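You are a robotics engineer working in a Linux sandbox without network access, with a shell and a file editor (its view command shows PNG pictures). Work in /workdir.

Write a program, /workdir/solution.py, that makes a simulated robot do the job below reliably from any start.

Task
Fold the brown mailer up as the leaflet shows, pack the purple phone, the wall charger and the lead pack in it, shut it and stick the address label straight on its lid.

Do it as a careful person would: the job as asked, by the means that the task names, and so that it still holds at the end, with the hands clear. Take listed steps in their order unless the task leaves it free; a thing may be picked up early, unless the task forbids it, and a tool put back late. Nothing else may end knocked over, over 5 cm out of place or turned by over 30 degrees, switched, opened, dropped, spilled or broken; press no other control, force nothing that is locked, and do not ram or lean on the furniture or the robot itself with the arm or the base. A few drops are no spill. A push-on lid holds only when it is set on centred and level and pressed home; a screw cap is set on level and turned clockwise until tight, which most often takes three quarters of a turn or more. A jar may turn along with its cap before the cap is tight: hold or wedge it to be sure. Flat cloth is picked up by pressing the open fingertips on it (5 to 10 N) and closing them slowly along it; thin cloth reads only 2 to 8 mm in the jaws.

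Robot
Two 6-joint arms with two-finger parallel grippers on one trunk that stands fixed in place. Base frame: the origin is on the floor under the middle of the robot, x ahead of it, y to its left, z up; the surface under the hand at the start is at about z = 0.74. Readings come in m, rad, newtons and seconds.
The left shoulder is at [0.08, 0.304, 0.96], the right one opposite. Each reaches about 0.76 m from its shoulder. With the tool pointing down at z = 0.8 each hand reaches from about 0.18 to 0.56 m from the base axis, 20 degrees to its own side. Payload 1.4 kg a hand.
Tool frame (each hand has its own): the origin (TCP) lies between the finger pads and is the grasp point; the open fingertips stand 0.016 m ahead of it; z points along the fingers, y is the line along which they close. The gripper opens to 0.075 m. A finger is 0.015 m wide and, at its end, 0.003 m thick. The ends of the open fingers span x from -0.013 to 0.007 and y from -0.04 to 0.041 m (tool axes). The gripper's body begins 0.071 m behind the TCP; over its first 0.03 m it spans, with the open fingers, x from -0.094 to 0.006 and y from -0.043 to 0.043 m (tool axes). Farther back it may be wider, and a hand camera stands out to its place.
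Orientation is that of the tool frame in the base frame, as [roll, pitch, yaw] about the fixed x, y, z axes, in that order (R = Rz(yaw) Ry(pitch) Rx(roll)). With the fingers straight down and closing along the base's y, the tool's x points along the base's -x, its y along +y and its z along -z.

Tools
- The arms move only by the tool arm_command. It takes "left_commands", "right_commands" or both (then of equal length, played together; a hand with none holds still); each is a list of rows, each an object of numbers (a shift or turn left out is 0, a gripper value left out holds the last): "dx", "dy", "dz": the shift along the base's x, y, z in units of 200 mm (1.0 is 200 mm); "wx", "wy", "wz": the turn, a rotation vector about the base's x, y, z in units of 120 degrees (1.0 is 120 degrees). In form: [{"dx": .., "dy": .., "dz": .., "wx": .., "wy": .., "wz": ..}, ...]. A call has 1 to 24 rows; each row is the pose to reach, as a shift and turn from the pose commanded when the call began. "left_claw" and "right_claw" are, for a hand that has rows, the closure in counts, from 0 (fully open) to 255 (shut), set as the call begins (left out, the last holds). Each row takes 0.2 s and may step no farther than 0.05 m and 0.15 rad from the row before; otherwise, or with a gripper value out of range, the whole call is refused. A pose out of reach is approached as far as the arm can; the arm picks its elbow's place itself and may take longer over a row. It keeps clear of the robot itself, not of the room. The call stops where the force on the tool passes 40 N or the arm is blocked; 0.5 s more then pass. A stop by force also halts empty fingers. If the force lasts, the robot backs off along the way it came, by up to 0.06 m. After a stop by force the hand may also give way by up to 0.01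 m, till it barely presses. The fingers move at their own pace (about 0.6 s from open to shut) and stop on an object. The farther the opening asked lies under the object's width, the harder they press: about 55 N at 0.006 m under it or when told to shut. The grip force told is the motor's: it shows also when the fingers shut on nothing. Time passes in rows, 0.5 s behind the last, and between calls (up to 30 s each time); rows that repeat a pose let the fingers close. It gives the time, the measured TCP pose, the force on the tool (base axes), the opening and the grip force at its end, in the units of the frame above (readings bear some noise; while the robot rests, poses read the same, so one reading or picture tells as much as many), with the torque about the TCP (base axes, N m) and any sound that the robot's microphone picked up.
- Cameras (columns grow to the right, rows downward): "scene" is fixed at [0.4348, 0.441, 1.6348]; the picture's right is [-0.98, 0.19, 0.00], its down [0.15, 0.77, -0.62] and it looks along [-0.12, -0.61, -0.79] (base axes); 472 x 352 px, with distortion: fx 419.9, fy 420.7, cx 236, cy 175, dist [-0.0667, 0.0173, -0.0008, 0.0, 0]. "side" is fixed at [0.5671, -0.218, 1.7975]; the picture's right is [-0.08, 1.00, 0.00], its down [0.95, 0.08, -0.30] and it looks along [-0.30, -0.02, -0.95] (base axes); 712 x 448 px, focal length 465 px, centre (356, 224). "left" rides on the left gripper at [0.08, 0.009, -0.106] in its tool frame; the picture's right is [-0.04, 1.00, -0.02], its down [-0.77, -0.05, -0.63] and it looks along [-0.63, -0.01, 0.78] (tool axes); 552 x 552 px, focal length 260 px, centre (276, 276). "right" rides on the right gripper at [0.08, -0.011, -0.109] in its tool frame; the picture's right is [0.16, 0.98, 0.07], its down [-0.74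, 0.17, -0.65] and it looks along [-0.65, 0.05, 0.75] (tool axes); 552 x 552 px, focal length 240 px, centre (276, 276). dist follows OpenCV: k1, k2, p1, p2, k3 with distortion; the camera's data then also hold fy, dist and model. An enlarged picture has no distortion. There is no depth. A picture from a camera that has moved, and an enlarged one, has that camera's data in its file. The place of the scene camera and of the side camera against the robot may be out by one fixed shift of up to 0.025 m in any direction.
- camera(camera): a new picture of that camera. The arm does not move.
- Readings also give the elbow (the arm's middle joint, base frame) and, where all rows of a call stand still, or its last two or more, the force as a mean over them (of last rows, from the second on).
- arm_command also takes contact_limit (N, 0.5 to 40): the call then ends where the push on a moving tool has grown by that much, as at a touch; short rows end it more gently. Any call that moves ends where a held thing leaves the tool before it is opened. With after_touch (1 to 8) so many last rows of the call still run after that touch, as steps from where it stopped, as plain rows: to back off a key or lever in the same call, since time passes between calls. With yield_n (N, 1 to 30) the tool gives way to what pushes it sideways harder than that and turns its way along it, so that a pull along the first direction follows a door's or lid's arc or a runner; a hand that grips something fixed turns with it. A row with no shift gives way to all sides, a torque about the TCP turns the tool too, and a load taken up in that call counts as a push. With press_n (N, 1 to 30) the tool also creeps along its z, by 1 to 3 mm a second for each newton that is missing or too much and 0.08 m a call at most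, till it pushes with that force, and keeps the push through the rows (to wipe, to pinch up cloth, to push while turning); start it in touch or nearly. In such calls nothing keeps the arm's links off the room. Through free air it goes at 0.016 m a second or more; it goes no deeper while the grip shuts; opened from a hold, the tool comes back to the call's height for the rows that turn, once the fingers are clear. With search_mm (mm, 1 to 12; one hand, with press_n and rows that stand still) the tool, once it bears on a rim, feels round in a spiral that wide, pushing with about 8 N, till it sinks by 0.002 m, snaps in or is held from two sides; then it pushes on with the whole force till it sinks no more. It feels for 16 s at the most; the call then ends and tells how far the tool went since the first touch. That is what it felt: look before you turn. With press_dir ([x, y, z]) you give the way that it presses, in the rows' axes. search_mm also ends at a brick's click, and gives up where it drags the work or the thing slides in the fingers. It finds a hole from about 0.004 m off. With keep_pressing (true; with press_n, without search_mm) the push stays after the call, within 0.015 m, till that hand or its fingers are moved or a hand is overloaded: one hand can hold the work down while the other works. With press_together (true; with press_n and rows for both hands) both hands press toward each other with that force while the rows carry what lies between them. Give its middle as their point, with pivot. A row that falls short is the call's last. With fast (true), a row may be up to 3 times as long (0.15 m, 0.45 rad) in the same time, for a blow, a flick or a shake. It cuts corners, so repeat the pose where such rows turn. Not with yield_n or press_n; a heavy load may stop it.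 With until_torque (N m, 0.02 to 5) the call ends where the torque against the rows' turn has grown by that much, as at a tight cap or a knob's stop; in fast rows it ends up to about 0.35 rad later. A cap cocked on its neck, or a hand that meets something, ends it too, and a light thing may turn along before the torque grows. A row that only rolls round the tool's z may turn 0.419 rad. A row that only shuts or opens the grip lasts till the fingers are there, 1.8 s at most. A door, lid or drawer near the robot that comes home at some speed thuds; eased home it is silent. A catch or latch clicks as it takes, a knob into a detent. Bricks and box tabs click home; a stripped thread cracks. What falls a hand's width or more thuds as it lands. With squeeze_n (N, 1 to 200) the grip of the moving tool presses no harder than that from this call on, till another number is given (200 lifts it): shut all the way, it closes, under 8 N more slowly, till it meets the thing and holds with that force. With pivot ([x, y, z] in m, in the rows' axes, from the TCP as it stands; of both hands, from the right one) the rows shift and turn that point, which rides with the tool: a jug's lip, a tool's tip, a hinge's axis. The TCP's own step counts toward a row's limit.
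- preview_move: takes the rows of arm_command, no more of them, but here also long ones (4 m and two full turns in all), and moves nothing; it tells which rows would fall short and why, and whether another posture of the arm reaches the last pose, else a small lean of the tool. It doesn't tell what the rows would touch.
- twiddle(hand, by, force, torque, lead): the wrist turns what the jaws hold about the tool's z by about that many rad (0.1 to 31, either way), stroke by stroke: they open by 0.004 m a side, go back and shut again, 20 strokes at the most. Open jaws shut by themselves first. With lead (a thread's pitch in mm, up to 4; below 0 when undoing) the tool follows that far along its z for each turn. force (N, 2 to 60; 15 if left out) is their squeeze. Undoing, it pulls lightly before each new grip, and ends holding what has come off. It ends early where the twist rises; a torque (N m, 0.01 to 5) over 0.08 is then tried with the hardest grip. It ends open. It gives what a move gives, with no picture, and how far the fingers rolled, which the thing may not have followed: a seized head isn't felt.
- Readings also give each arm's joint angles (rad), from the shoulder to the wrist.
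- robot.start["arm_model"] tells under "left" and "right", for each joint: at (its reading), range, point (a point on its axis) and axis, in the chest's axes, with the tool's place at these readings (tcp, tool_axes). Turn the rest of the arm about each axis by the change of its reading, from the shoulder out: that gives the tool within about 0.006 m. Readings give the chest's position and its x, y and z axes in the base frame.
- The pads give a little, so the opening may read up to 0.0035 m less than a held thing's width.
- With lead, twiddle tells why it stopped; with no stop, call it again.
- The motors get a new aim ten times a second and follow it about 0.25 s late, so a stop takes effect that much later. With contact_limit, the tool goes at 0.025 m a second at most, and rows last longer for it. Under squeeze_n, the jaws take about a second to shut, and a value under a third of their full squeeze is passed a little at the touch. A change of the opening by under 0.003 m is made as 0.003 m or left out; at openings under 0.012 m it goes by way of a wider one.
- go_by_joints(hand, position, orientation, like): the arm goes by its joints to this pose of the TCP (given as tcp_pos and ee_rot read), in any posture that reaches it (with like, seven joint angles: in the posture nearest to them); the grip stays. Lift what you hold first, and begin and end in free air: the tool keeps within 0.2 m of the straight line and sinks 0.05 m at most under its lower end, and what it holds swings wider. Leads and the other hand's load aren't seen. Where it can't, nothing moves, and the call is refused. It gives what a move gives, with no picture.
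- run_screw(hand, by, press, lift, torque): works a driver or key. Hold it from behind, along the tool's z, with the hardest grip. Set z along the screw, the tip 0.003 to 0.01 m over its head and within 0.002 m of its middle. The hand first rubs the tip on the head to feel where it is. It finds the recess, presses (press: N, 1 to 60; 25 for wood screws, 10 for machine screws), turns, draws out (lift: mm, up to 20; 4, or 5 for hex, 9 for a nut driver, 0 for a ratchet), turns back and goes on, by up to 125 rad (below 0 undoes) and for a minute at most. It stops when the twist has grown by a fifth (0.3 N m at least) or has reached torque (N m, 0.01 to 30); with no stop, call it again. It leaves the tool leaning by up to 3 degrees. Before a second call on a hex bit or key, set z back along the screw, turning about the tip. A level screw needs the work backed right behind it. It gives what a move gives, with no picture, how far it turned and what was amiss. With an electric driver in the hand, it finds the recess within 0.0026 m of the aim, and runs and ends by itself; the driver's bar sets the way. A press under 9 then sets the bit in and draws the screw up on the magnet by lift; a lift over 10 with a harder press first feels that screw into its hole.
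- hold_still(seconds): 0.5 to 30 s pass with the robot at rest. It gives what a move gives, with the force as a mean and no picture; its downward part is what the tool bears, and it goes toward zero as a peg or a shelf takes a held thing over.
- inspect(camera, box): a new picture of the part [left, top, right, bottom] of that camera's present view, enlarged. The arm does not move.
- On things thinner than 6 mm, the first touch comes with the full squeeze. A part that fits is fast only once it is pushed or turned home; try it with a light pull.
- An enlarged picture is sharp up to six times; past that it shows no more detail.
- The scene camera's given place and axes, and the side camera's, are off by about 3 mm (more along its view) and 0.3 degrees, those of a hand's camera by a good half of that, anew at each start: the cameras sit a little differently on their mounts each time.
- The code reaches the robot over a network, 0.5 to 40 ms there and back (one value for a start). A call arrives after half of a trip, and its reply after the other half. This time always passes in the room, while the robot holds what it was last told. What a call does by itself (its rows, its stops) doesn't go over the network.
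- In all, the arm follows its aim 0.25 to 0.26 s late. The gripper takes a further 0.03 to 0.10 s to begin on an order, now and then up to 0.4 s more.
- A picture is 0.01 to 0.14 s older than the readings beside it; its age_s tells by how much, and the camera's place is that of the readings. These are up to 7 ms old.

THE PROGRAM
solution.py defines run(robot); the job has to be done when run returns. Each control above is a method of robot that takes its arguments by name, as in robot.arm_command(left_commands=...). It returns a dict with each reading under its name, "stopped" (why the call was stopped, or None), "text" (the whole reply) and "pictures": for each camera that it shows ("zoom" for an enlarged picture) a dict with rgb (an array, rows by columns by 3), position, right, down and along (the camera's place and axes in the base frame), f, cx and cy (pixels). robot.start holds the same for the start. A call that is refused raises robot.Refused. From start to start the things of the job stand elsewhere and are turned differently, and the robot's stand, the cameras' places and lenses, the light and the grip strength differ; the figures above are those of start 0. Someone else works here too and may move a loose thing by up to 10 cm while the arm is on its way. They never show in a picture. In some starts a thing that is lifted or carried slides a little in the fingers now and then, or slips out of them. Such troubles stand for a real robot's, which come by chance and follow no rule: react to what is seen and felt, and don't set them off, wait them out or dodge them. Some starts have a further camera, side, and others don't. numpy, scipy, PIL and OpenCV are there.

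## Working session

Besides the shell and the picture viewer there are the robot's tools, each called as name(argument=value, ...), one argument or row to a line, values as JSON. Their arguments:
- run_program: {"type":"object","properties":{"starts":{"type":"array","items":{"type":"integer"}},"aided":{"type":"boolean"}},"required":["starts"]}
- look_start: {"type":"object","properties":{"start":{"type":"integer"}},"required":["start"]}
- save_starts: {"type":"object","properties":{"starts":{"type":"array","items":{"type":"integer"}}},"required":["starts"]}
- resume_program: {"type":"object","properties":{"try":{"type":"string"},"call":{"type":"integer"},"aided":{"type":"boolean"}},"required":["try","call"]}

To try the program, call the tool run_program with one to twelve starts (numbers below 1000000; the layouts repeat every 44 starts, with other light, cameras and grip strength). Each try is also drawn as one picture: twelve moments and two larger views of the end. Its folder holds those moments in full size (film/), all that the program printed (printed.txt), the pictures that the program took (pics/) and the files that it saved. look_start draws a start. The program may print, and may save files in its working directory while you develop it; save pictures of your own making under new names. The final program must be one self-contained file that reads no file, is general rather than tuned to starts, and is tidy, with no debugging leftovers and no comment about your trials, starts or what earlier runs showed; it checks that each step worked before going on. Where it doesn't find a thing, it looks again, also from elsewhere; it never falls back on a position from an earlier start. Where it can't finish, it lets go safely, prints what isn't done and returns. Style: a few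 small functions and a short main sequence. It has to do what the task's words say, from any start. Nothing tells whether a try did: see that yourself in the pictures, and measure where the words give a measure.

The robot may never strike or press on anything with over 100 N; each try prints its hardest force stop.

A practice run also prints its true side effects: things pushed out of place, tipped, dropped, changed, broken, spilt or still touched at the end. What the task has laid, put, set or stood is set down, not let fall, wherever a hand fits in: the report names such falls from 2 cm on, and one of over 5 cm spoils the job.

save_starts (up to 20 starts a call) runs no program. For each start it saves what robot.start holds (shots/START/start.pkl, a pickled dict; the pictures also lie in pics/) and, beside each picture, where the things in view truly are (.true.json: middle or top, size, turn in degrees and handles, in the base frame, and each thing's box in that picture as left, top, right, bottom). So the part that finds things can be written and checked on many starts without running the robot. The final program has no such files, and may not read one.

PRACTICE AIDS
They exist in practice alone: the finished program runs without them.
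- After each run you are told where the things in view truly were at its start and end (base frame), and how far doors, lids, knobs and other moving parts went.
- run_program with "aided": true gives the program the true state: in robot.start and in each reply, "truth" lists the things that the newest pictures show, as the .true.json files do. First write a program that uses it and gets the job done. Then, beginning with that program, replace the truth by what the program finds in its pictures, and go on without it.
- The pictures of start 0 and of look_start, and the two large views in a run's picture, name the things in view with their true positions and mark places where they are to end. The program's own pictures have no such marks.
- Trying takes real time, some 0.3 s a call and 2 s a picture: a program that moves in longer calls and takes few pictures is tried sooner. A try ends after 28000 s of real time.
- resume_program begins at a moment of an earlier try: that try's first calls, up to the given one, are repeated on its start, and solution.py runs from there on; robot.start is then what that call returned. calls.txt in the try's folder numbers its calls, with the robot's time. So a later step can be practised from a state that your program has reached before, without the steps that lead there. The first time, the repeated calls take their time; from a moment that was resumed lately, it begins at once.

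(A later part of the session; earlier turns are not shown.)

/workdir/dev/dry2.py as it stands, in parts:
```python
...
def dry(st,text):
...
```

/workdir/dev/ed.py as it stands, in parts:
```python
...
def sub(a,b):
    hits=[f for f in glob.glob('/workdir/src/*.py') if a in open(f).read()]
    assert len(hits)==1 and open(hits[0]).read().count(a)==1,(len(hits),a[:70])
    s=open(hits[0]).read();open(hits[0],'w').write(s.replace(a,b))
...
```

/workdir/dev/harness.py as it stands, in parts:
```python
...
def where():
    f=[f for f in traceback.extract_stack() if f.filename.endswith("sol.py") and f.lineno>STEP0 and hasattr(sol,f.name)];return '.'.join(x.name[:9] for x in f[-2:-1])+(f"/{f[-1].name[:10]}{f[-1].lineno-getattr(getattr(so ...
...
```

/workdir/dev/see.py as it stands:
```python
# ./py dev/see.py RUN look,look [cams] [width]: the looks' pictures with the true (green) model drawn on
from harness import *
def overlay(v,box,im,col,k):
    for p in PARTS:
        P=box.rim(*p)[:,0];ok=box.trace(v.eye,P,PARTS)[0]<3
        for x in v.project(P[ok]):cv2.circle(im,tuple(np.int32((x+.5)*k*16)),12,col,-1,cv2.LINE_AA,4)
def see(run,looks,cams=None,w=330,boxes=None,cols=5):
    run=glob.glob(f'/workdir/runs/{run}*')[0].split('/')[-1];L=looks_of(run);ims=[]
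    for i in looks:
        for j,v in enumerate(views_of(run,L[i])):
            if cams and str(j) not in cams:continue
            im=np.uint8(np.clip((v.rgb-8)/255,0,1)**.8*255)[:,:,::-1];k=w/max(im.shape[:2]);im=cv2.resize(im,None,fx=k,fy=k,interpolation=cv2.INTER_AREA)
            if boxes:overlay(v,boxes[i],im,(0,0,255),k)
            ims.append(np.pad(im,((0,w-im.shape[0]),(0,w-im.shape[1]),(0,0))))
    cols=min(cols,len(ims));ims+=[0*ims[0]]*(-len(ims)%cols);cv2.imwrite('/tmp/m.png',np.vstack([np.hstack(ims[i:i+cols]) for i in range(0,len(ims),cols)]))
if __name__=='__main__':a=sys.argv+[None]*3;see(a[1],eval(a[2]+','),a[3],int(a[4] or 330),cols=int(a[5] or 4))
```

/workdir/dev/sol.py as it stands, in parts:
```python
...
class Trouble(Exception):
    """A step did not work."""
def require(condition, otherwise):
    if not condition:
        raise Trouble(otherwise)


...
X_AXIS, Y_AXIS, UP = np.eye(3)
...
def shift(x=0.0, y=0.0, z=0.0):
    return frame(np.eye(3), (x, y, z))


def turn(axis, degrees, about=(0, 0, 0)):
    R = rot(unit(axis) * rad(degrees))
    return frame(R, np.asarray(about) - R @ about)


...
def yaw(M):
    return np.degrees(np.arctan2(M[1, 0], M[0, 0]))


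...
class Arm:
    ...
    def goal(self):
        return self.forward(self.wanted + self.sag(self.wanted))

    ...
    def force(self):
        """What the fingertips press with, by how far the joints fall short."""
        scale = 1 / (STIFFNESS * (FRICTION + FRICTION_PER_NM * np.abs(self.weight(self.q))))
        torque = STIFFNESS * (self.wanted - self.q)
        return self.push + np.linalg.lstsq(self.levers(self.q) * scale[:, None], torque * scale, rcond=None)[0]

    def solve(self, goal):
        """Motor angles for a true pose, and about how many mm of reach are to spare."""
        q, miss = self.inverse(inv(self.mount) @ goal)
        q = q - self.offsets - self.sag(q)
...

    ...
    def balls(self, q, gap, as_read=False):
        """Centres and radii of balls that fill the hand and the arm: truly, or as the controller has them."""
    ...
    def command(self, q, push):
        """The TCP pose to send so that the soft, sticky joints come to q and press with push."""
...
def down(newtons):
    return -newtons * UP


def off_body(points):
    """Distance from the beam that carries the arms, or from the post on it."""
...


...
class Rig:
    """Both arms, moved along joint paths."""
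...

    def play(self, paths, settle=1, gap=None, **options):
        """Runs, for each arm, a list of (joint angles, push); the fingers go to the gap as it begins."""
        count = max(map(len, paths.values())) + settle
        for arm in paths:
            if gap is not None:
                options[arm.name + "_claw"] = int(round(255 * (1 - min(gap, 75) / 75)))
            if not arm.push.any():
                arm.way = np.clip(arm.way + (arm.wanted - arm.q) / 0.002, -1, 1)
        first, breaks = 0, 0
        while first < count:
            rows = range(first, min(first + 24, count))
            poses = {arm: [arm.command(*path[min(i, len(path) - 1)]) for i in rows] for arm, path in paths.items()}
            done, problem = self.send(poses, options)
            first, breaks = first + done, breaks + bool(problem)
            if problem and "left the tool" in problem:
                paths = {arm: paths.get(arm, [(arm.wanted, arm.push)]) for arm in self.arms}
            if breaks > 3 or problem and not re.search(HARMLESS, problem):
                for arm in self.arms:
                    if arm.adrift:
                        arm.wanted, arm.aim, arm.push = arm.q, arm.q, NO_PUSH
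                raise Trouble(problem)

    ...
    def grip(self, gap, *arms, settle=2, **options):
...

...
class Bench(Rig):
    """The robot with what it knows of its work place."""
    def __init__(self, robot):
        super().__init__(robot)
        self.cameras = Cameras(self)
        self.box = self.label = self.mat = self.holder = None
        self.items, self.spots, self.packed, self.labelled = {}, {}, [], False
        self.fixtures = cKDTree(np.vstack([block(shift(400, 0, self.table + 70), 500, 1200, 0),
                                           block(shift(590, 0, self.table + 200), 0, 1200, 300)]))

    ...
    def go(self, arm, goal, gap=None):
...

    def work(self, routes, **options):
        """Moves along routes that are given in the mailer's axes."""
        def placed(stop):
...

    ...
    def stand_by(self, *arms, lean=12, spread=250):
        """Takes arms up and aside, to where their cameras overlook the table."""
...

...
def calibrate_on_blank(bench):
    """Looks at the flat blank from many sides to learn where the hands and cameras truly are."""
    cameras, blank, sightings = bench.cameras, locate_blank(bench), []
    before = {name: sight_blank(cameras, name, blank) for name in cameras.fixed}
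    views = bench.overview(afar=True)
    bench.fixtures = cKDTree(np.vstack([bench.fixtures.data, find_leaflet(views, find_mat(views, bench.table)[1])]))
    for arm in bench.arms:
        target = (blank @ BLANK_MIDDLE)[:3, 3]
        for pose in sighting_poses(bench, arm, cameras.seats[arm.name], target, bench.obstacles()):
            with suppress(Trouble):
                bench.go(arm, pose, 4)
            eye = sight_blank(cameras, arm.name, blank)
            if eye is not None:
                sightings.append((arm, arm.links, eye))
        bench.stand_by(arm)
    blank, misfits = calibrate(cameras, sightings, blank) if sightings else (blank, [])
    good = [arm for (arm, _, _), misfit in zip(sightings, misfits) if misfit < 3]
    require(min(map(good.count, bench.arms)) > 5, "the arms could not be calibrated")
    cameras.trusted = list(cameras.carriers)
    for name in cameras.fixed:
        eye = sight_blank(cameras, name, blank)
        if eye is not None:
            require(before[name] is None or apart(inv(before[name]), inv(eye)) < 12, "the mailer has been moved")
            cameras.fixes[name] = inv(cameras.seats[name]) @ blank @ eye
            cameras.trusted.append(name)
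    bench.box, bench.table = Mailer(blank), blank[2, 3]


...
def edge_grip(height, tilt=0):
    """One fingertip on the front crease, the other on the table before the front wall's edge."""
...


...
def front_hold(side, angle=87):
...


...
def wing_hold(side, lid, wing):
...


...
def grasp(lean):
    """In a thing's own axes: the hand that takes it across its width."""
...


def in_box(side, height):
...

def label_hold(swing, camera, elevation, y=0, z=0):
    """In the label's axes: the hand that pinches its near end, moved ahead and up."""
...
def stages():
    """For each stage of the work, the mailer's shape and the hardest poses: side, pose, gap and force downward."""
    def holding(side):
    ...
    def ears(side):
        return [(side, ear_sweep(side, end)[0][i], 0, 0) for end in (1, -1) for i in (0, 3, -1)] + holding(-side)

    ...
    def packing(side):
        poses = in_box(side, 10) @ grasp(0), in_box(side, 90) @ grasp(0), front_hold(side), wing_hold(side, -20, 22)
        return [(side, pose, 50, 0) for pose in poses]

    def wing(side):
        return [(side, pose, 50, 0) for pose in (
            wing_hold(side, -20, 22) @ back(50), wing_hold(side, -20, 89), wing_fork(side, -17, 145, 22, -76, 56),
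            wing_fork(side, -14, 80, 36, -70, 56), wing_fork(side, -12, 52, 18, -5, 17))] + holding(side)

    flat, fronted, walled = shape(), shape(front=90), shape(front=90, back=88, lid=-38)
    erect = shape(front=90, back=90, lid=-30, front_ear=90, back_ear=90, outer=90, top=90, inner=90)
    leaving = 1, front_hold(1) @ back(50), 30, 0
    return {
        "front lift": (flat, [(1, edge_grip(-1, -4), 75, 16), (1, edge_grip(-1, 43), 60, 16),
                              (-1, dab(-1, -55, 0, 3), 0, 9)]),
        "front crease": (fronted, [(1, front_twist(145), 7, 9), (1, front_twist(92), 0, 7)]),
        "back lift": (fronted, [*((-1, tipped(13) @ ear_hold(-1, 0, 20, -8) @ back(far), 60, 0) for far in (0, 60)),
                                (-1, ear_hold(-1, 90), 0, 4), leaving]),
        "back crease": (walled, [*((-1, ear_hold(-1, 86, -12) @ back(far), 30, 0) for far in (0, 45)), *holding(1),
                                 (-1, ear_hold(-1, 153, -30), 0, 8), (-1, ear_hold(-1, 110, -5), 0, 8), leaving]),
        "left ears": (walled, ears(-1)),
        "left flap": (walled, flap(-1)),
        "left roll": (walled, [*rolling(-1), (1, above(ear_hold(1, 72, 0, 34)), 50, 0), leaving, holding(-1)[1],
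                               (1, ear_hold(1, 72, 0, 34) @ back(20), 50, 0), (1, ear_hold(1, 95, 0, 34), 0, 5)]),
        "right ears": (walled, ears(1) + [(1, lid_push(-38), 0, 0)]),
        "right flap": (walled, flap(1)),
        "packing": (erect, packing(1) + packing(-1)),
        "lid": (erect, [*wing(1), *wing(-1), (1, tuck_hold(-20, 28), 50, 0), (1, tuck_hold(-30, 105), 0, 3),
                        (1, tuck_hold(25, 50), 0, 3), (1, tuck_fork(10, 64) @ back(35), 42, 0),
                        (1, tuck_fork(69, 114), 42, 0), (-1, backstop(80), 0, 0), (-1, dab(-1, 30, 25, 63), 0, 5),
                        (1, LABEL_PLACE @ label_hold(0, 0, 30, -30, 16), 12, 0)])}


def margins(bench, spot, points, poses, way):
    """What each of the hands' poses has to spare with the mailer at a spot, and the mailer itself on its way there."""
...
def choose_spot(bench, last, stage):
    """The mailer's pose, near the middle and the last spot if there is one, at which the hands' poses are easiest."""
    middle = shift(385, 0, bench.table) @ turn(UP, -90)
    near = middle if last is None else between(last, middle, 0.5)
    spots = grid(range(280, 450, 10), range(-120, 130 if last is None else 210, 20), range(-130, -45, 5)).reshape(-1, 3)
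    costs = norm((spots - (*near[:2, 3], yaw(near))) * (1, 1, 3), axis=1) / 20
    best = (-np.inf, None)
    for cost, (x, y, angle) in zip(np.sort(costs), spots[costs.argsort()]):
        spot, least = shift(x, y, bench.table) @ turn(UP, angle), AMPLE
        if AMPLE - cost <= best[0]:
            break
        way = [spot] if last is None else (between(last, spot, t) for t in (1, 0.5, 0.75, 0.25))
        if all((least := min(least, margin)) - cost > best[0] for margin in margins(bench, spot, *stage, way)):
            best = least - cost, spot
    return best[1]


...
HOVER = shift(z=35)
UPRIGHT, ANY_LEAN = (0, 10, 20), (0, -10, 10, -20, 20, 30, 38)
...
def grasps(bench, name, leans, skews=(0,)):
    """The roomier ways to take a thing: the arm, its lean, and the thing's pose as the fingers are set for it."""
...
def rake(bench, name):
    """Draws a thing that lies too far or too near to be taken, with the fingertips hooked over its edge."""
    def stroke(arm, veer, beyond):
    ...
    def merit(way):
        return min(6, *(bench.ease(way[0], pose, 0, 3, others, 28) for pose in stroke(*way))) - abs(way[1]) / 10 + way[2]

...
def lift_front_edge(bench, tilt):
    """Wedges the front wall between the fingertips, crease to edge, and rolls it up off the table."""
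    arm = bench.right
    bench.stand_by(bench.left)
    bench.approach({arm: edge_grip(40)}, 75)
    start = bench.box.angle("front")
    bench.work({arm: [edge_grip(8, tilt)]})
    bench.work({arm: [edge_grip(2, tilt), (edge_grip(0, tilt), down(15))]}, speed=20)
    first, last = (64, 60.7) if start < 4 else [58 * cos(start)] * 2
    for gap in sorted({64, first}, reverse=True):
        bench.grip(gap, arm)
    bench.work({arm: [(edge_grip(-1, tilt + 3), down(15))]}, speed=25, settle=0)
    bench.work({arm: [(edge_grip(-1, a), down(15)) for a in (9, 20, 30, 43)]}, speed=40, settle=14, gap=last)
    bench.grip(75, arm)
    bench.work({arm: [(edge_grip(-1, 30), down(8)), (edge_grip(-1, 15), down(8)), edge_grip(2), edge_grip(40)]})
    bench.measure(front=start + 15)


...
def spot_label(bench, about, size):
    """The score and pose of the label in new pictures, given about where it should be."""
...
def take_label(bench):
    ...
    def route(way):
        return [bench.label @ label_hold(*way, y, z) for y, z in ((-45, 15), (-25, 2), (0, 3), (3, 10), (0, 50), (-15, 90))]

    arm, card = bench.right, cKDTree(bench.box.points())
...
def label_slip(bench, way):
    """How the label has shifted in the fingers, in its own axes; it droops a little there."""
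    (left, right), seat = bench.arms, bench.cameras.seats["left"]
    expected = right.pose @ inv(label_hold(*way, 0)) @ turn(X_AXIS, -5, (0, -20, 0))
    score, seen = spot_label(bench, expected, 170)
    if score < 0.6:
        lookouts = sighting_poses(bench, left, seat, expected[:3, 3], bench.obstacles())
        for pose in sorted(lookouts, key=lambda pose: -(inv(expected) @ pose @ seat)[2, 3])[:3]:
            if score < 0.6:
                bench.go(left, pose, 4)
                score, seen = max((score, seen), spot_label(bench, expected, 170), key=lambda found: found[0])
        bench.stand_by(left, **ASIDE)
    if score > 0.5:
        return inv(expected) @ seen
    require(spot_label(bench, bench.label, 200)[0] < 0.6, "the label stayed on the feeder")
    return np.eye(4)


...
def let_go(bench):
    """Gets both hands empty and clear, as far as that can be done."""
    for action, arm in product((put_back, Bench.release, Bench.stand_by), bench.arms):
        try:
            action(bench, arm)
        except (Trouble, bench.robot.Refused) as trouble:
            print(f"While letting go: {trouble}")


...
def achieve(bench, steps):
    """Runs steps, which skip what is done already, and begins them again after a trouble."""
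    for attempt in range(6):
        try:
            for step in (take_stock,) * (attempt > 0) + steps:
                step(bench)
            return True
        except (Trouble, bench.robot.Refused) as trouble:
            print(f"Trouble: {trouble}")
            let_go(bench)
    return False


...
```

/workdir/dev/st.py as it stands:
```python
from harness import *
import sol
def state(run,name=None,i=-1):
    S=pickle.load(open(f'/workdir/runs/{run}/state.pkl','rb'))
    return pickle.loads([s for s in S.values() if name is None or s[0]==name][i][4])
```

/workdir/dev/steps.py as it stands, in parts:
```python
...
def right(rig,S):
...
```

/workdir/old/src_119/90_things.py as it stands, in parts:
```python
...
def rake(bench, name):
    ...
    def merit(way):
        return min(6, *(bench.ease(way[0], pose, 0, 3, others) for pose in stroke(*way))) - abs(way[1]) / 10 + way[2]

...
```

```bash
cd /workdir && cat > /tmp/t.py <<'E'
from st import *
np.set_printoptions(precision=0,suppress=True,linewidth=200)
b=state('124_start450','fold_right_side')
b.items={'charger':b.items['charger']}
def play(self,paths,settle=1,gap=None,**o):
    for a,p in paths.items():
        if gap is not None:a.gap=gap
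        out=[]
        for s in p:
            a.command(*s);a.q=a.wanted;c,r=a.balls(a.aim,a.gap,True);out.append((off_body(c)-r).min())
        print(a.name,where(),np.array(out),a.goal[:3,3],a.goal[:3,2]*100,a.goal[:3,0]*100)
Rig.play=play;sol.has_stayed=lambda *a:True
a=b.left;a.q=a.wanted=a.aim=a.solve(shift(344,58,b.table)@turn(UP,-81)@in_box(-1,97)@grasp(0))[0];a.gap=61
print(len(grasps(b,'charger',ANY_LEAN)),len(grasps(b,'charger',ANY_LEAN,(14,-14))))
rake(b,'charger')
E
./py /tmp/t.py; grep -n "^59[6-9]\|^60[01]" runs/124_start450/calls.txt | cut -c1-200; grep TROUBLE runs/124_start450/log.txt | cut -c1-330 | tail -3
```

```text
0 0
right /rake16 [179. 179. 179. 179. 180. 180. 180. 179. 179. 179.] [ 290. -400.  995.] [  -0.    0. -100.] [-91. -42.  -0.]
596:596 862.2 s arm_command
597:597 862.3 s inspect
598:598 868.4 s arm_command
599:599 869.2 s go_by_joints
600:600 869.9 s arm_command
601:601 871.1 s arm_command
TROUBLE in pack 659 Trouble: left hand out of reach, approached as far as the arm can: row 13 (row 13: the arm would meet the robot's body; short by 0.007 m and 0.035 rad)
TROUBLE in pack 679 Trouble: left hand out of reach, approached as far as the arm can: row 14 (row 14: the arm would meet the robot's body; short by 0.008 m and 0.035 rad)
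TROUBLE in pack 699 Trouble: left hand out of reach, approached as far as the arm can: row 13 (row 13: the arm would meet the robot's body; short by 0.008 m and 0.035 rad)Traceback (most recent call last):
  File "/tmp/t.py", line 15, in <module>
    rake(b,'charger')
    ~~~~^^^^^^^^^^^^^
  File "/workdir/dev/sol.py", line 1467, in rake
    bench.go(arm, HOVER @ stroke(arm, *way)[0], 0)
    ~~~~~~~~^^^^^^^^^^^^^^^^^^^^^^^^^^^^^^^^^^^^^^
  File "/workdir/dev/sol.py", line 992, in go
    self.swing(arm, goal, self.obstacles(), gap)
    ~~~~~~~~~~^^^^^^^^^^^^^^^^^^^^^^^^^^^^^^^^^^
  File "/workdir/dev/sol.py", line 407, in swing
    self.restate(arm, arm.sent)
    ~~~~~~~~~~~~^^^^^^^^^^^^^^^
  File "/workdir/dev/sol.py", line 319, in restate
    with suppress(self.robot.Refused):
                  ^^^^^^^^^^^^^^^^^^
AttributeError: 'NoneType' object has no attribute 'Refused'
```

```bash
cd /workdir && sed -i 's/;a.gap=61/;a.gap=61;a.adrift=False/' /tmp/t.py && ./py /tmp/t.py; grep "charg" runs/124_start450/log.txt | tail -4 | cut -c1-100
```

```text
0 0
right /rake16 [179. 179. 179. 179. 180. 180. 180. 179. 179. 179.] [ 290. -400.  995.] [  -0.    0. -100.] [-91. -42.  -0.]
left /rake17 [163. 164. 165. 166. 168. 170. 172. 174. 175. 177. 178. 178. 179. 179. 177. 167. 147. 128. 109.  89.  72.  55.  40.  28.  20.  18.] [166. 395. 798.] [-54.   0. -84.] [  0. 100.   0.]
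left /rake20 [18. 20. 23. 24. 29. 39. 45. 51. 57. 63. 69. 75. 80. 86. 81. 80. 79. 78. 78. 78.] [220. 349. 798.] [-54.   0. -84.] [  0. 100.   0.]
#656 ITEM82 charg 0.67 e-7 -4 -2
#676 ITEM85 charg 0.66 e-6 -3 -2
#696 ITEM88 charg 0.66 e-7 -4 -2
END t994 phone -3 2 8 90 | pack -3 2 24 1 | charg -315 -84 7 23 | label 312 -13 74 7 | 89 89 -12 0 9
```

```bash
cd /workdir && ./py - <<'E'
from ed import *
sub('''3, others, 28) for''','''3, others) for''')
sub('''    bench.go(arm, HOVER @ stroke(arm, *way)[0], 0)
''','''    bench.stand_by(arm)
    bench.grip(0, arm)
    bench.go(arm, HOVER @ stroke(arm, *way)[0])
''')
sub('130 if last is None else 210','130 if last is None else 290')
sub('''    leaving = 1,''','''    half = np.vstack([walled[walled[:, 0] > 0], erect])
    leaving = 1,''')
sub('"right ears": (walled,','"right ears": (half,')
sub('"right flap": (walled,','"right flap": (half,')
E
./build; cat > dev/spotmargins.py <<'E'
from dry2 import *
from multiprocessing import Pool
def one(st):
    with contextlib.redirect_stdout(io.StringIO()):b=dry(st,'quick')
    out=[]
    for k,S in b.spots.items():
        m=list(margins(b,S,*stages()[k],[S]));i=int(np.argmin(m))
        if m[i]<9:out.append(f"{k}({S[0,3]:.0f},{S[1,3]:.0f},{yaw(S):.0f}) {m[i]:.0f}#{i}/{len(m)}")
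    return st,out
with Pool(2) as p:
    for st,o in p.map(one,[int(a) for a in sys.argv[1:]] or range(44),1):
        if o:print(st,'; '.join(o))
E
time ./py dev/spotmargins.py
```

```text
5 front lift(310,-40,-65) 7#4/5
18 front lift(310,-60,-65) 7#4/5
21 front lift(320,120,-65) 6#4/5
30 right flap(360,180,-95) 4#1/10
31 front lift(320,120,-65) 7#1/5
real	1m36.486s
user	3m7.133s
sys	0m0.369s
```

```bash
cd /workdir && ./last 469 436 458 124 | cut -c1-160; ./last 450 426 434 124 | cut -c1-160;  ./last 482 460 466 124 | cut -c1-160
```

```text
#436 lift_side_8 ro=49 |r g0/42 f1 -1 0 p158 -7 79
#437 lift_side_9 ro=90 |r g66/0 f1 -1 2 p117 -10 86
#438 lift_side_10 [391 6 -89] F=91 rbe=90 rt=61 ri=14 |l g1/55 f3 0 -15 p-55 -54 45|r g66/0 f1 0 -2 p84 -8 72
#439 lift_side_13 [391 6 -89 t2] rt=68 |l g1/55 f3 0 -10 p-54 -55 44
#443 lift_side_14 LOOK54 [391 6 -89 t2] : e-0 -0 -0 rbe-4 rt-11 ri+13 q0.82 ~
#444 roll_in4 [391 5 -89] ro=88 rt=91 ri=30 |r g50/0 f1 1 -1 p69 -4 40
#445 roll_in4 rt=101 ri=35 |r g50/0 f0 0 0 p73 -1 26
#446 roll_in4 ro=90 rt=104 ri=42 |r g35/0 f1 1 -1 p74 -1 24
#447 roll_in4 ri=53 |r g28/1 f0 2 -4 p79 0 24
 ! stopped in row 2 (left hand): the force on the tool passed its limit at 40 N (the readings are from after the stop); the commanded
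#448 roll_in4 [392 6 -89] rfe=93 rbe=92 rt=84 ri=85 |r g17/5 f0 0 0 p84 1 24
TROUBLE in fold_right_side 448 Trouble: stopped in row 2 (left hand): the force on the tool passed its limit at 40 N (the readings are from after the stop)
#449 let_go4 [392 5 -89] |l g1/55 f0 0 0 p-54 -57 46
#450 let_go4 |l g30/0 f-1 0 2 p-53 -58 46
#451 let_go4 [392 6 -89] |l g30/0 f0 -1 1 p-90 -57 75
#452 let_go4 |r g17/5 f0 -1 1 p85 1 23
#453 let_go4 [390 2 -88] rfe=90 rbe=90 ri=72 |r g31/0 f0 1 -2 p78 0 24
#454 let_go4 [366 -0 -93 t11] ri=66 |r g31/0 f1 1 -2 p69 -1 42
#456 let_go4 go [364 -3 -93 t11] |l g20/0 f0 0 0 p-250 -87 261
#458 let_go4 go [343 -178 -66 t81] rbe=87 ro=50 rt=58 ri=47 |r g31/0 f0 0 1 p45 -78 222
#428 lift_side_14 LOOK49 [338 203 -76 t2] : e-2 -0 1 rfe-5 rt-13 ri+14 q0.75 ~
#429 roll_in4 [338 203 -76] rbe=92 ro=85 rt=71 ri=52 |r g50/0 f0 1 -2 p72 -1 43
#430 roll_in4 rbe=89 ro=88 rt=89 |r g50/0 f0 -1 0 p74 0 22
#431 roll_in4 rt=95 |r g35/1 f1 0 0 p76 1 21
#432 roll_in4 rfe=92 rt=102 ri=57 |r g26/1 f0 1 0 p80 1 21
 ! stopped in row 2 (left hand): the force on the tool passed its limit at 40 N (the readings are from after the stop); the commanded
#433 roll_in4 [339 205 -75] rt=72 ri=108 |r g8/8 f0 0 0 p87 0 22
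TROUBLE in fold_right_side 433 Trouble: stopped in row 2 (left hand): the force on the tool passed its limit at 40 N (the readings are from after the stop)
#434 let_go4 rt=77 ri=93 |l g1/53 f0 0 0 p-54 -60 47
#461 hold18 LOOK57 [380 19 -85] : e0 1 0 lfe-6 ri-4 q0.76 ~lbe85 li113
#463 roll_in4 |l g30/0 f0 1 -2 p-88 2 29
#464 roll_in4 |l g11/0 f0 1 -1 p-88 2 28
 ! stopped in row 1 (right hand): the force on the tool passed its limit at 40 N (the readings are from after the stop); the commande
#465 roll_in4 li=108 |l g7/4 f0 0 0 p-87 1 28
TROUBLE in fold_left_side 465 Trouble: stopped in row 1 (right hand): the force on the tool passed its limit at 40 N (the readings are from after the stop)
#466 let_go4 |l g7/4 f0 -1 1 p-88 2 28
```

```bash
cd /workdir && ./py - <<'E'
from ed import *
sub('''    def play(self, paths, settle=1, gap=None, **options):
        """Runs, for each arm, a list of (joint angles, push); the fingers go to the gap as it begins."""
''','''    def play(self, paths, settle=1, gap=None, jolts=2, **options):
        """Runs, for each arm, a list of (joint angles, push); the fingers go to the gap as it begins.

        Card that snaps over jolts a hand that presses on it, so the move goes on after so many stops by force.
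        """
''')
sub('''            if problem and "left the tool" in problem:
                paths = {arm: paths.get(arm, [(arm.wanted, arm.push)]) for arm in self.arms}
            if breaks > 3 or problem and not re.search(HARMLESS, problem):
''','''            jolted = breaks <= jolts and any(f"({arm.name} hand): the force" in problem and arm.push.any() for arm in self.arms)
            if jolted or "left the tool" in problem:
                paths = {arm: paths.get(arm, [(arm.wanted, arm.push)]) for arm in self.arms}
            if breaks > 3 or problem and not (jolted or re.search(HARMLESS, problem)):
''')
sub('''    for action, arm in product((put_back, Bench.release, Bench.stand_by), bench.arms):
''','''    arms = sorted(bench.arms, key=lambda arm: 0.45 < arm.gap < 3)
    for arm, action in product(arms, (put_back, Bench.release, Bench.stand_by)):
''')
sub('''"""Gets both hands empty and clear, as far as that can be done."""''','''"""Gets both hands empty and clear, as far as that can be done; one that holds the mailer goes last."""''')
E
./build; ./last 461 166 171 124 | cut -c1-150;./last 461 250 254 124 | cut -c1-150; ./last 469 165 169 124 | cut -c1-150; ./last 440 372 375 124 | cut -c1-150; grep -h "force on the tool" runs/12[04]_*/log.txt | grep -v TROUBLE | cut -c1-100 | sort | uniq -c
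```

```text
#166 lift_front7 |r g75/0 f-1 1 -15 p49 -92 0
#167 lift_front10 |r g66/7 f0 0 -14 p50 -90 0
#168 lift_front11 F=3 |r g66/8 f0 0 -14 p50 -89 2
#170 lift_front12 [308 35 -59] F=0 |r g60/0 f-2 -1 -14 p55 -71 20
 ! stopped in row 1 (right hand): the force on the tool passed its limit at 46 N (the readings are from after the stop); the commande
#171 lift_front13 [308 35 -58] |r g74/0 f0 0 0 p51 -76 29
TROUBLE in raise_front_wall 171 Trouble: stopped in row 1 (right hand): the force on the tool passed its limit at 46 N (the readings are from after th
#250 lift_front10 [317 42 -58] |r g65/8 f0 0 -14 p50 -90 0
#251 lift_front11 F=3 |r g65/7 f0 0 -14 p50 -90 2
#253 lift_front12 [323 44 -60] F=15 |r g59/0 f-1 -1 -12 p55 -71 19
 ! stopped in row 1 (right hand): the force on the tool passed its limit at 51 N (the readings are from after the stop); the commande
#254 lift_front13 [326 48 -59] |r g74/0 f0 0 0 p53 -70 28
TROUBLE in raise_front_wall 254 Trouble: stopped in row 1 (right hand): the force on the tool passed its limit at 51 N (the readings are from after th
#165 lift_front4 LOOK18 [410 -4 -83] : e0 0 0 q0.83 ~
#166 lift_front6 |r g75/0 f0 0 0 p50 -85 10
#167 lift_front7 [410 -5 -83] |r g75/0 f-2 1 -16 p52 -87 1
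#168 lift_front10 [407 -5 -83] |r g64/2 f-1 1 -16 p53 -83 1
 ! stopped in row 1 (right hand): the force on the tool passed its limit at 40 N (the readings are from after the stop); the commande
#169 lift_front10 [409 -5 -83] |r g56/7 f0 0 0 p52 -84 2
TROUBLE in raise_front_wall 169 Trouble: stopped in row 1 (right hand): the force on the tool passed its limit at 40 N (the readings are from after th
#372 lift_front6 |r g74/0 f1 0 2 p48 -86 10
#373 lift_front7 |r g74/0 f-3 1 -18 p56 -87 -0
#374 lift_front10 [386 5 -90] |r g65/2 f-3 1 -19 p55 -83 -0
 ! stopped in row 1 (right hand): the force on the tool passed its limit at 40 N (the readings are from after the stop); the commande
#375 lift_front10 |r g54/4 f0 0 0 p53 -82 2
TROUBLE in raise_front_wall 375 Trouble: stopped in row 1 (right hand): the force on the tool passed its limit at 40 N (the readings are from after th
      3   ! stopped in row 1 (right hand): the force on the tool passed its limit at 40 N (the readings are 
      3   ! stopped in row 1 (right hand): the force on the tool passed its limit at 46 N (the readings are 
      1   ! stopped in row 1 (right hand): the force on the tool passed its limit at 51 N (the readings are 
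      3   ! stopped in row 2 (left hand): the force on the tool passed its limit at 40 N (the readings are f
      2   ! stopped in row 2 (right hand): the force on the tool passed its limit at 40 N (the readings are 
      1   ! stopped in row 4 (left hand): the force on the tool passed its limit at 40 N (the readings are f
      1   ! stopped in row 7 (left hand): the force on the tool passed its limit at 40 N (the readings are f
```

```bash
cd /workdir && ./py - <<'E'
from ed import *
sub('gap=None, jolts=2, **options','gap=None, **options')
sub('so the move goes on after so many stops by force.','so the move goes on after two such stops by force.')
sub('jolted = breaks <= jolts and','jolted = breaks < 3 and')
sub('''    bench.grip(75, arm)
    bench.work({arm: [(edge_grip(-1, 30)''','''    bench.work({arm: [(edge_grip(-1, 43), down(8))]})
    bench.grip(75, arm)
    bench.work({arm: [(edge_grip(-1, 30)''')
E
./build; for d in runs/120_* runs/124_*; do awk -v d=${d: -3} '/ F=/{match($0,/ F=-?[0-9]+/);F=substr($0,RSTART+3,RLENGTH-3)} /lift_front12/{pk=F} /lift_front.*15 LOOK/{s=s" "pk">"F} END{printf "%s:%s | ", d,s}' $d/log.txt; done; echo; ./last 453 716 760 124 | cut -c1-150 | head -40;  ./last 476 690 729 124 | cut -c1-150 | grep -i "lab" | head -24
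```

```text
229: 8>8 51>24 70>37 | 234: > 45>21 65>33 | 399: 8>8 23>23 69>36 | 401: 6>6 47>22 71>37 | 404: 4>4 47>20 64>32 | 406: 7>7 51>24 70>37 | 408: 3>3 46>21 66>35 | 414: 14>14 57>29 | 421: 46>22 68>36 | 427: 3>3 47>22 70>36 | 440: 3>3 48>23 69>36 | 450: 3>3 15>15 57>26 70>37 | 453: 7>7 51>25 71>37 | 459: 12>12 55>27 70>37 | 461: 0>0 0>0 0>0 | 462: 8>8 51>24 69>36 | 468: 45>21 65>34 | 469: 3>3 49>19 65>33 | 470: 45>21 65>34 | 476: 8>8 52>25 70>37 | 477: 8>8 51>25 69>36 | 482: > 46>21 66>34 | 
#719 press_lid6 LOOK80 [391 3 -85] : e0 1 0 lw+20 q0.70 ~
== #715 press_lid t986 [391 3 -85] 
#726 LABEL81 0.92 e2 -1 -1
#727 take_label19 |r g28/0 f0 0 1 p407 -216 77
#728 take_label20 |r g17/0 f1 0 1 p405 -213 83
#729 take_label22 |r g13/0 f0 0 0 p403 -213 84
#730 take_label22 |r g6/0 f0 0 -1 p404 -213 84
#731 take_label22 |r g0/40 f0 0 0 p405 -212 84
#732 take_label24 |r g0/40 f0 0 0 p419 -223 164
#738 lay_label4 LOOK82 [391 3 -85] : e0 0 0 q0.78 ~lw114
#742 LABEL83 0.22 e274 -138 4
#747 LABEL84 0.22 e274 -138 4
#752 LABEL85 0.21 e274 -138 4
#757 LABEL86 0.22 e274 -138 4
#690 LABEL76 0.88 e1 -5 -0
#691 take_label19 |r g28/0 f0 2 -1 p348 87 76
#692 take_label20 |r g17/0 f0 1 0 p346 93 84
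#693 take_label22 |r g13/0 f0 1 -1 p349 95 89
#694 take_label22 |r g6/0 f0 1 -1 p347 94 88
#695 take_label22 |r g0/57 f0 3 -3 p347 95 90
#696 take_label24 |r g0/57 f0 2 -1 p350 75 164
#701 lay_label4 LOOK77 [397 -2 -90] : e-0 1 1 rw-14 q0.76 ~lw75
#705 LABEL78 0.84 e1 0 1
#706 lay_label8 [396 -3 -89] |r g0/57 f0 1 -1 p21 -37 75
#707 lay_label9 go [395 -3 -88] |l g0/43 f0 0 0 p11 29 100
#708 lay_label10 |l g0/44 f1 0 -6 p25 28 65
#709 lay_label11 |r g12/0 f0 -1 0 p20 -35 73
#710 lay_label13 |r g12/0 f0 1 -1 p18 -67 78
#711 lay_label14 |r g12/0 f-1 -2 1 p111 -67 125|l g0/43 f1 0 -1 p26 28 76
#717 stick_labe5 LOOK79 [395 -3 -88] : e-1 0 1 rw-15 q0.78 ~lw68
#718 stick_labe7 |l g0/44 f1 1 -3 p23 -9 62
#719 stick_labe8 |l g0/44 f0 0 1 p26 -6 75
#720 stick_labe7 |l g0/44 f1 1 -3 p7 -35 61
#721 stick_labe8 |l g0/44 f0 0 1 p12 -29 75
#722 stick_labe7 |l g0/44 f2 0 -4 p38 -31 61
#723 stick_labe8 |l g0/44 f0 0 1 p41 -28 74
#724 stick_labe7 |l g0/44 f2 0 -6 p42 30 63
#725 stick_labe8 |l g0/44 f1 0 -1 p42 31 74
```

```bash
cd /workdir && grep "take_label\|LABEL\|moved addr\|address" runs/124_start453/log.txt | sed 's/  */ /g' | cut -c1-110 | sed -n 12,60p; ./py dev/see.py 124_start453 81 123 520 3
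```

```text
#757 LABEL86 0.22 e274 -138 4
#762 LABEL87 0.89 e-0 0 -0
MOVED 770 address label 2 1 -4
MOVED 771 address label -2 -1 4
#787 LABEL90 0.89 e1 -1 -0
#788 stick_lab/take_label19 |r g28/0 f1 0 1 p408 -215 76
#789 stick_lab/take_label20 |r g17/0 f1 0 1 p406 -213 84
#790 stick_lab/take_label22 |r g13/0 f0 0 0 p405 -213 84
#791 stick_lab/take_label22 |r g6/0 f1 0 1 p404 -213 84
#792 stick_lab/take_label22 |r g0/40 f0 0 -1 p405 -213 84
#793 stick_lab/take_label24 |r g0/41 f0 0 -1 p420 -223 164
#803 LABEL92 0.22 e271 -128 -2
#808 LABEL93 0.22 e271 -128 -2
#813 LABEL94 0.22 e271 -131 -2
#818 LABEL95 0.23 e271 -131 -2
#823 LABEL96 0.89 e-1 -0 -0
#848 LABEL99 0.87 e1 -2 -0
#860 LABEL102 0.82 e-1 -0 -0
#865 LABEL103 0.87 e1 -2 -1
#866 stick_lab/take_label19 |r g28/0 f1 0 1 p403 -200 76
#867 stick_lab/take_label20 |r g17/2 f0 0 2 p404 -200 77
#868 stick_lab/take_label22 |r g14/1 f0 0 3 p404 -201 76
#869 stick_lab/take_label22 |r g8/40 f0 1 3 p405 -203 74
#870 stick_lab/take_label22 |r g8/39 f0 1 3 p405 -203 74
#871 stick_lab/take_label24 |r g0/1 f-1 0 0 p412 -210 163
#881 LABEL105 0.76 e1 0 -0
#913 LABEL108 0.94 e2 -0 -1
```

View /tmp/m.png

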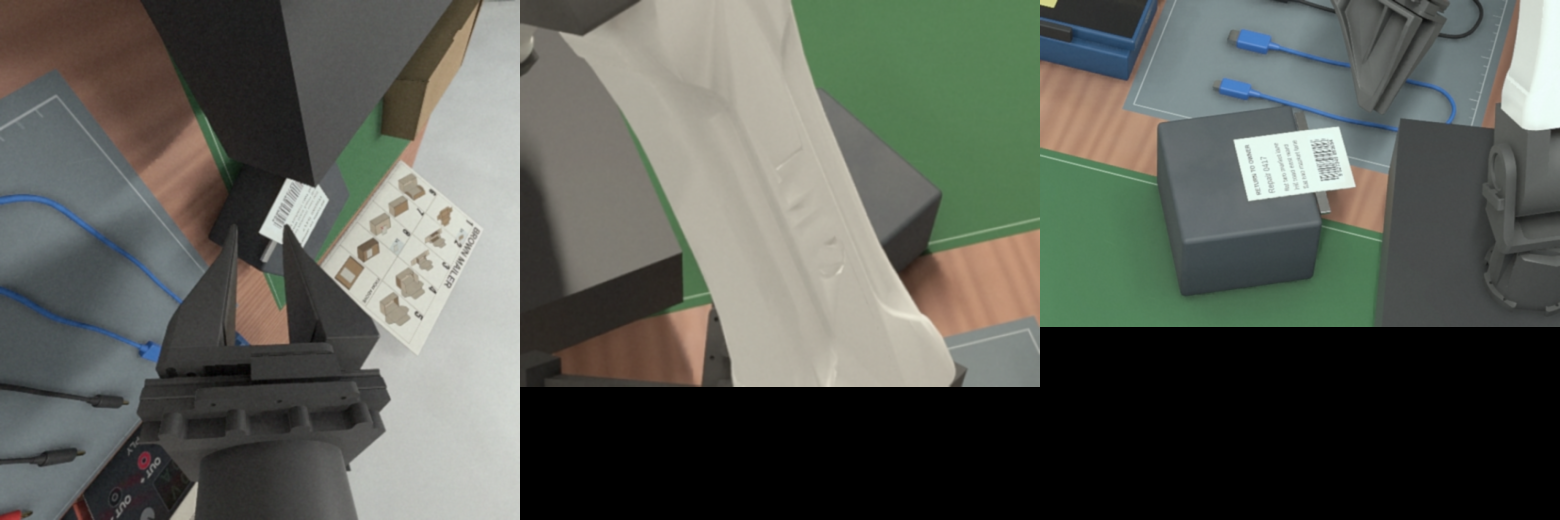

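```bash
cd /workdir && ./py - <<'E'
from ed import *
sub('''        return [bench.label @ label_hold(*way, y, z) for y, z in ((-45, 15), (-25, 2), (0, 3), (3, 10), (0, 50), (-15, 90))]
''','''        deeper = bench.label @ shift(y=2 + abs(way[0]) / 25 + 4 * (bench.attempt % 3))
        return ([bench.label @ label_hold(*way, *stop) for stop in ((-45, 15), (-25, 2))]
                + [deeper @ label_hold(*way, *stop) for stop in ((0, 3), (3, 10), (0, 50), (-15, 90))])
''')
sub('''    require(spot_label(bench, bench.label, 200)[0] < 0.6, "the label stayed on the feeder")
    return np.eye(4)''','''    if spot_label(bench, bench.label, 200)[0] > 0.6:
        right.source = None
        raise Trouble("the label stayed on the feeder")
    return np.eye(4)''')
sub('''    for attempt in range(6):
        try:
            for step in (take_stock,) * (attempt > 0) + steps:''','''    for bench.attempt in range(6):
        try:
            for step in (take_stock,) * (bench.attempt > 0) + steps:''')
sub('''self.packed, self.labelled = {}, {}, [], False''','''self.packed, self.labelled, self.attempt = {}, {}, [], False, 0''')
E
./build; grep -n "thud\|leant" runs/124_start482/log.txt | cut -c1-100; n=$(grep -n "thud" runs/124_start482/log.txt | head -1 | cut -d: -f1); sed -n "$((n-9)),$((n+32))p" runs/124_start482/log.txt | sed 's/  */ /g' | cut -c1-120
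```

```text
367:  ! heard: thud
381:  ! the right forearm leant on something, up to 9 N
415:  ! the left forearm leant on something, up to 6 N
#666 pack/carry13 |r g48/16 f0 -1 2 p300 -138 37
#669 pack/carry17 |r g48/16 f0 0 -2 p2 2 6
#670 pack/carry19 |r g62/0 f0 0 -1 p2 2 1
#671 pack/carry20 |r g62/0 f0 0 0 p1 4 93
#676 achieve/pack10 LOOK83 [372 43 -85] : e-0 1 0 q0.70 ~
#683 ITEM84 lead 0.68 e4 1 2
#684 pack/carry8 |r g75/0 f0 0 1 p459 95 4
#685 pack/carry11 |r g47/12 f0 0 -2 p459 97 5
#686 pack/carry13 |r g47/12 f0 0 0 p461 98 38
 ! heard: thud
 ! stopped in row 18 (right hand): the held thing left the tool; the commanded pose is now the measured one
#689 pack/carry19 |r g14/0 f0 0 0 p-1 5 93
#690 pack/carry20 |r g14/0 f0 -1 2 p-2 6 167
#698 ITEM86 lead 0.37 e9 -2 -8
#698 ITEM87 charg 0.74 e10 0 -1
NEAR 700 relocate/rake17 1
#700 relocate/rake17 go [368 47 -82] |r g0/42 f0 2 -1 p100 313 47
#704 ITEM88 lead 0.53 e4 4 10
NEAR 705 relocate/rake17 7
#705 relocate/rake17 go [369 52 -79] |r g0/41 f0 1 -1 p113 299 46
#709 ITEM89 lead 0.61 e0 0 1
#710 relocate/rake17 go [366 54 -77] |r g0/41 f0 2 -1 p120 283 46
#714 ITEM90 lead 0.62 e-2 0 1
 ! the right forearm leant on something, up to 9 N
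#716 relocate/rake20 [345 64 -90] L=2 |r g0/42 f1 -3 3 p147 240 43
#720 ITEM91 lead 0.65 e-2 1 1
#725 ITEM92 lead 0.62 e0 -1 1
#727 relocate/rake20 |r g0/42 f0 -3 2 p150 241 43
#731 ITEM93 lead 0.63 e1 2 1
#736 ITEM94 lead 0.61 e1 2 1
#738 relocate/rake20 [343 65 -91] rw=2 |r g0/42 f0 1 -1 p191 165 46
#742 ITEM95 lead 0.56 e2 -1 -0
#746 achieve/pack10 LOOK96 [343 65 -91] : e-1 2 -0 q0.71 ~
#752 ITEM97 lead 0.66 e2 -1 -0
#753 pack/carry8 |r g75/0 f0 0 0 p212 117 5
#754 pack/carry11 |r g48/15 f0 0 0 p212 119 4
#755 pack/carry13 |r g47/12 f0 0 1 p211 120 37
#757 pack/carry15 go L=-1 |r g47/12 f0 0 1 p-3 5 93
#758 pack/carry17 |r g47/12 f0 0 0 p0 2 20
#759 pack/carry19 [347 66 -92] |r g61/0 f0 0 1 p0 0 17
#760 pack/carry20 |r g61/0 f0 0 0 p-1 1 93
#765 achieve/pack10 LOOK98 [347 66 -92] : e-0 0 -0 q0.75 ~
```

```bash
cd /workdir && sed -n "408,420p" runs/124_start482/log.txt | sed 's/  */ /g' | cut -c1-130; grep -c leant runs/1[12]*/log.txt | grep -v ":0"; time ./py dev/dry2.py "quick;raise_front_wall;raise_back_wall;fold_left_side;fold_right_side;pack;fold_wings;fold_tuck;tuck_in;press_lid;stick_label" 0 8 10 13 19 21 29 30 37 42
```

```text
#791 ITEM101 charg 0.72 e9 -2 1
#795 achieve/pack10 LOOK102 [347 66 -92] : e-1 -1 -0 q0.82 ~
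#801 ITEM103 charg 0.61 e9 -2 1
#802 pack/carry8 |l g75/0 f0 0 0 p-183 149 5
#803 pack/carry11 |l g42/0 f0 0 1 p-182 149 4
#804 pack/carry11 |l g33/14 f0 0 0 p-182 149 4
#805 pack/carry13 |l g33/15 f0 0 1 p-182 153 37
 ! the left forearm leant on something, up to 6 N
#808 pack/carry17 [347 67 -92] L=-5 |l g33/15 f-2 -1 -3 p15 17 43
#809 pack/carry19 [348 67 -91] |l g48/0 f-1 -1 -1 p8 8 35
#810 pack/carry20 [349 67 -91] L=-2 |l g48/0 f0 0 0 p3 3 93
== #810 pack t1128 [349 67 -91] 
== #810 reopen_lid t1128 [349 67 -91] 
runs/124_start482/log.txt:2
8 LsLLLL  
0 RLRsRRRR  
10 sLLLLL ITEMl raise_back13 2; BEAMl hold15 9 
13 LLsRLRRL  
19 LsLLLL  
29 LLsrRLRR  
21 LRLsRRRRR  
30 LsLLLLL FIXr fold_ear7 -3 
37 LLsLLLL  
42 LLLsRRRL  
real	2m55.677s
user	5m8.795s
sys	0m0.474s
```

```bash
cd /workdir && ./py - <<'E'
from ed import *
sub('for i in (0, 3, -1)]','for i in (0, 1, 3, -1)]')
sub('''grasp(0), front_hold(side), wing_hold(side, -20, 22)
        return [(side, pose, 50, 0) for pose in poses]''','''grasp(0), wing_hold(side, -20, 22)
        return [(side, pose, 50, 0) for pose in poses] + holding(side)''')
E
./build; time ./py dev/dry2.py "quick;raise_front_wall;raise_back_wall;fold_left_side;fold_right_side;pack;fold_wings;fold_tuck;tuck_in;press_lid;stick_label" 10 30; ./show hold | sed -n 14,18p; ./do JOBS
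```

```text
10 sLLLL ITEMl raise_back13 2 
30 LsLLLLL FIXr fold_ear7 -3 
    bench.box.pose = bench.spots[spot]
    bench.work({arm: [front_hold(side)]}, speed=50, settle=2)
    bench.work({arm: [(front_hold(side), down(12))]})
    bench.measure(front=87)
    require(apart(bench.box.pose, bench.spots[spot]) < 45, "the mailer did not come along with the hand")
real	1m9.843s
user	1m56.731s
sys	0m0.186s
```

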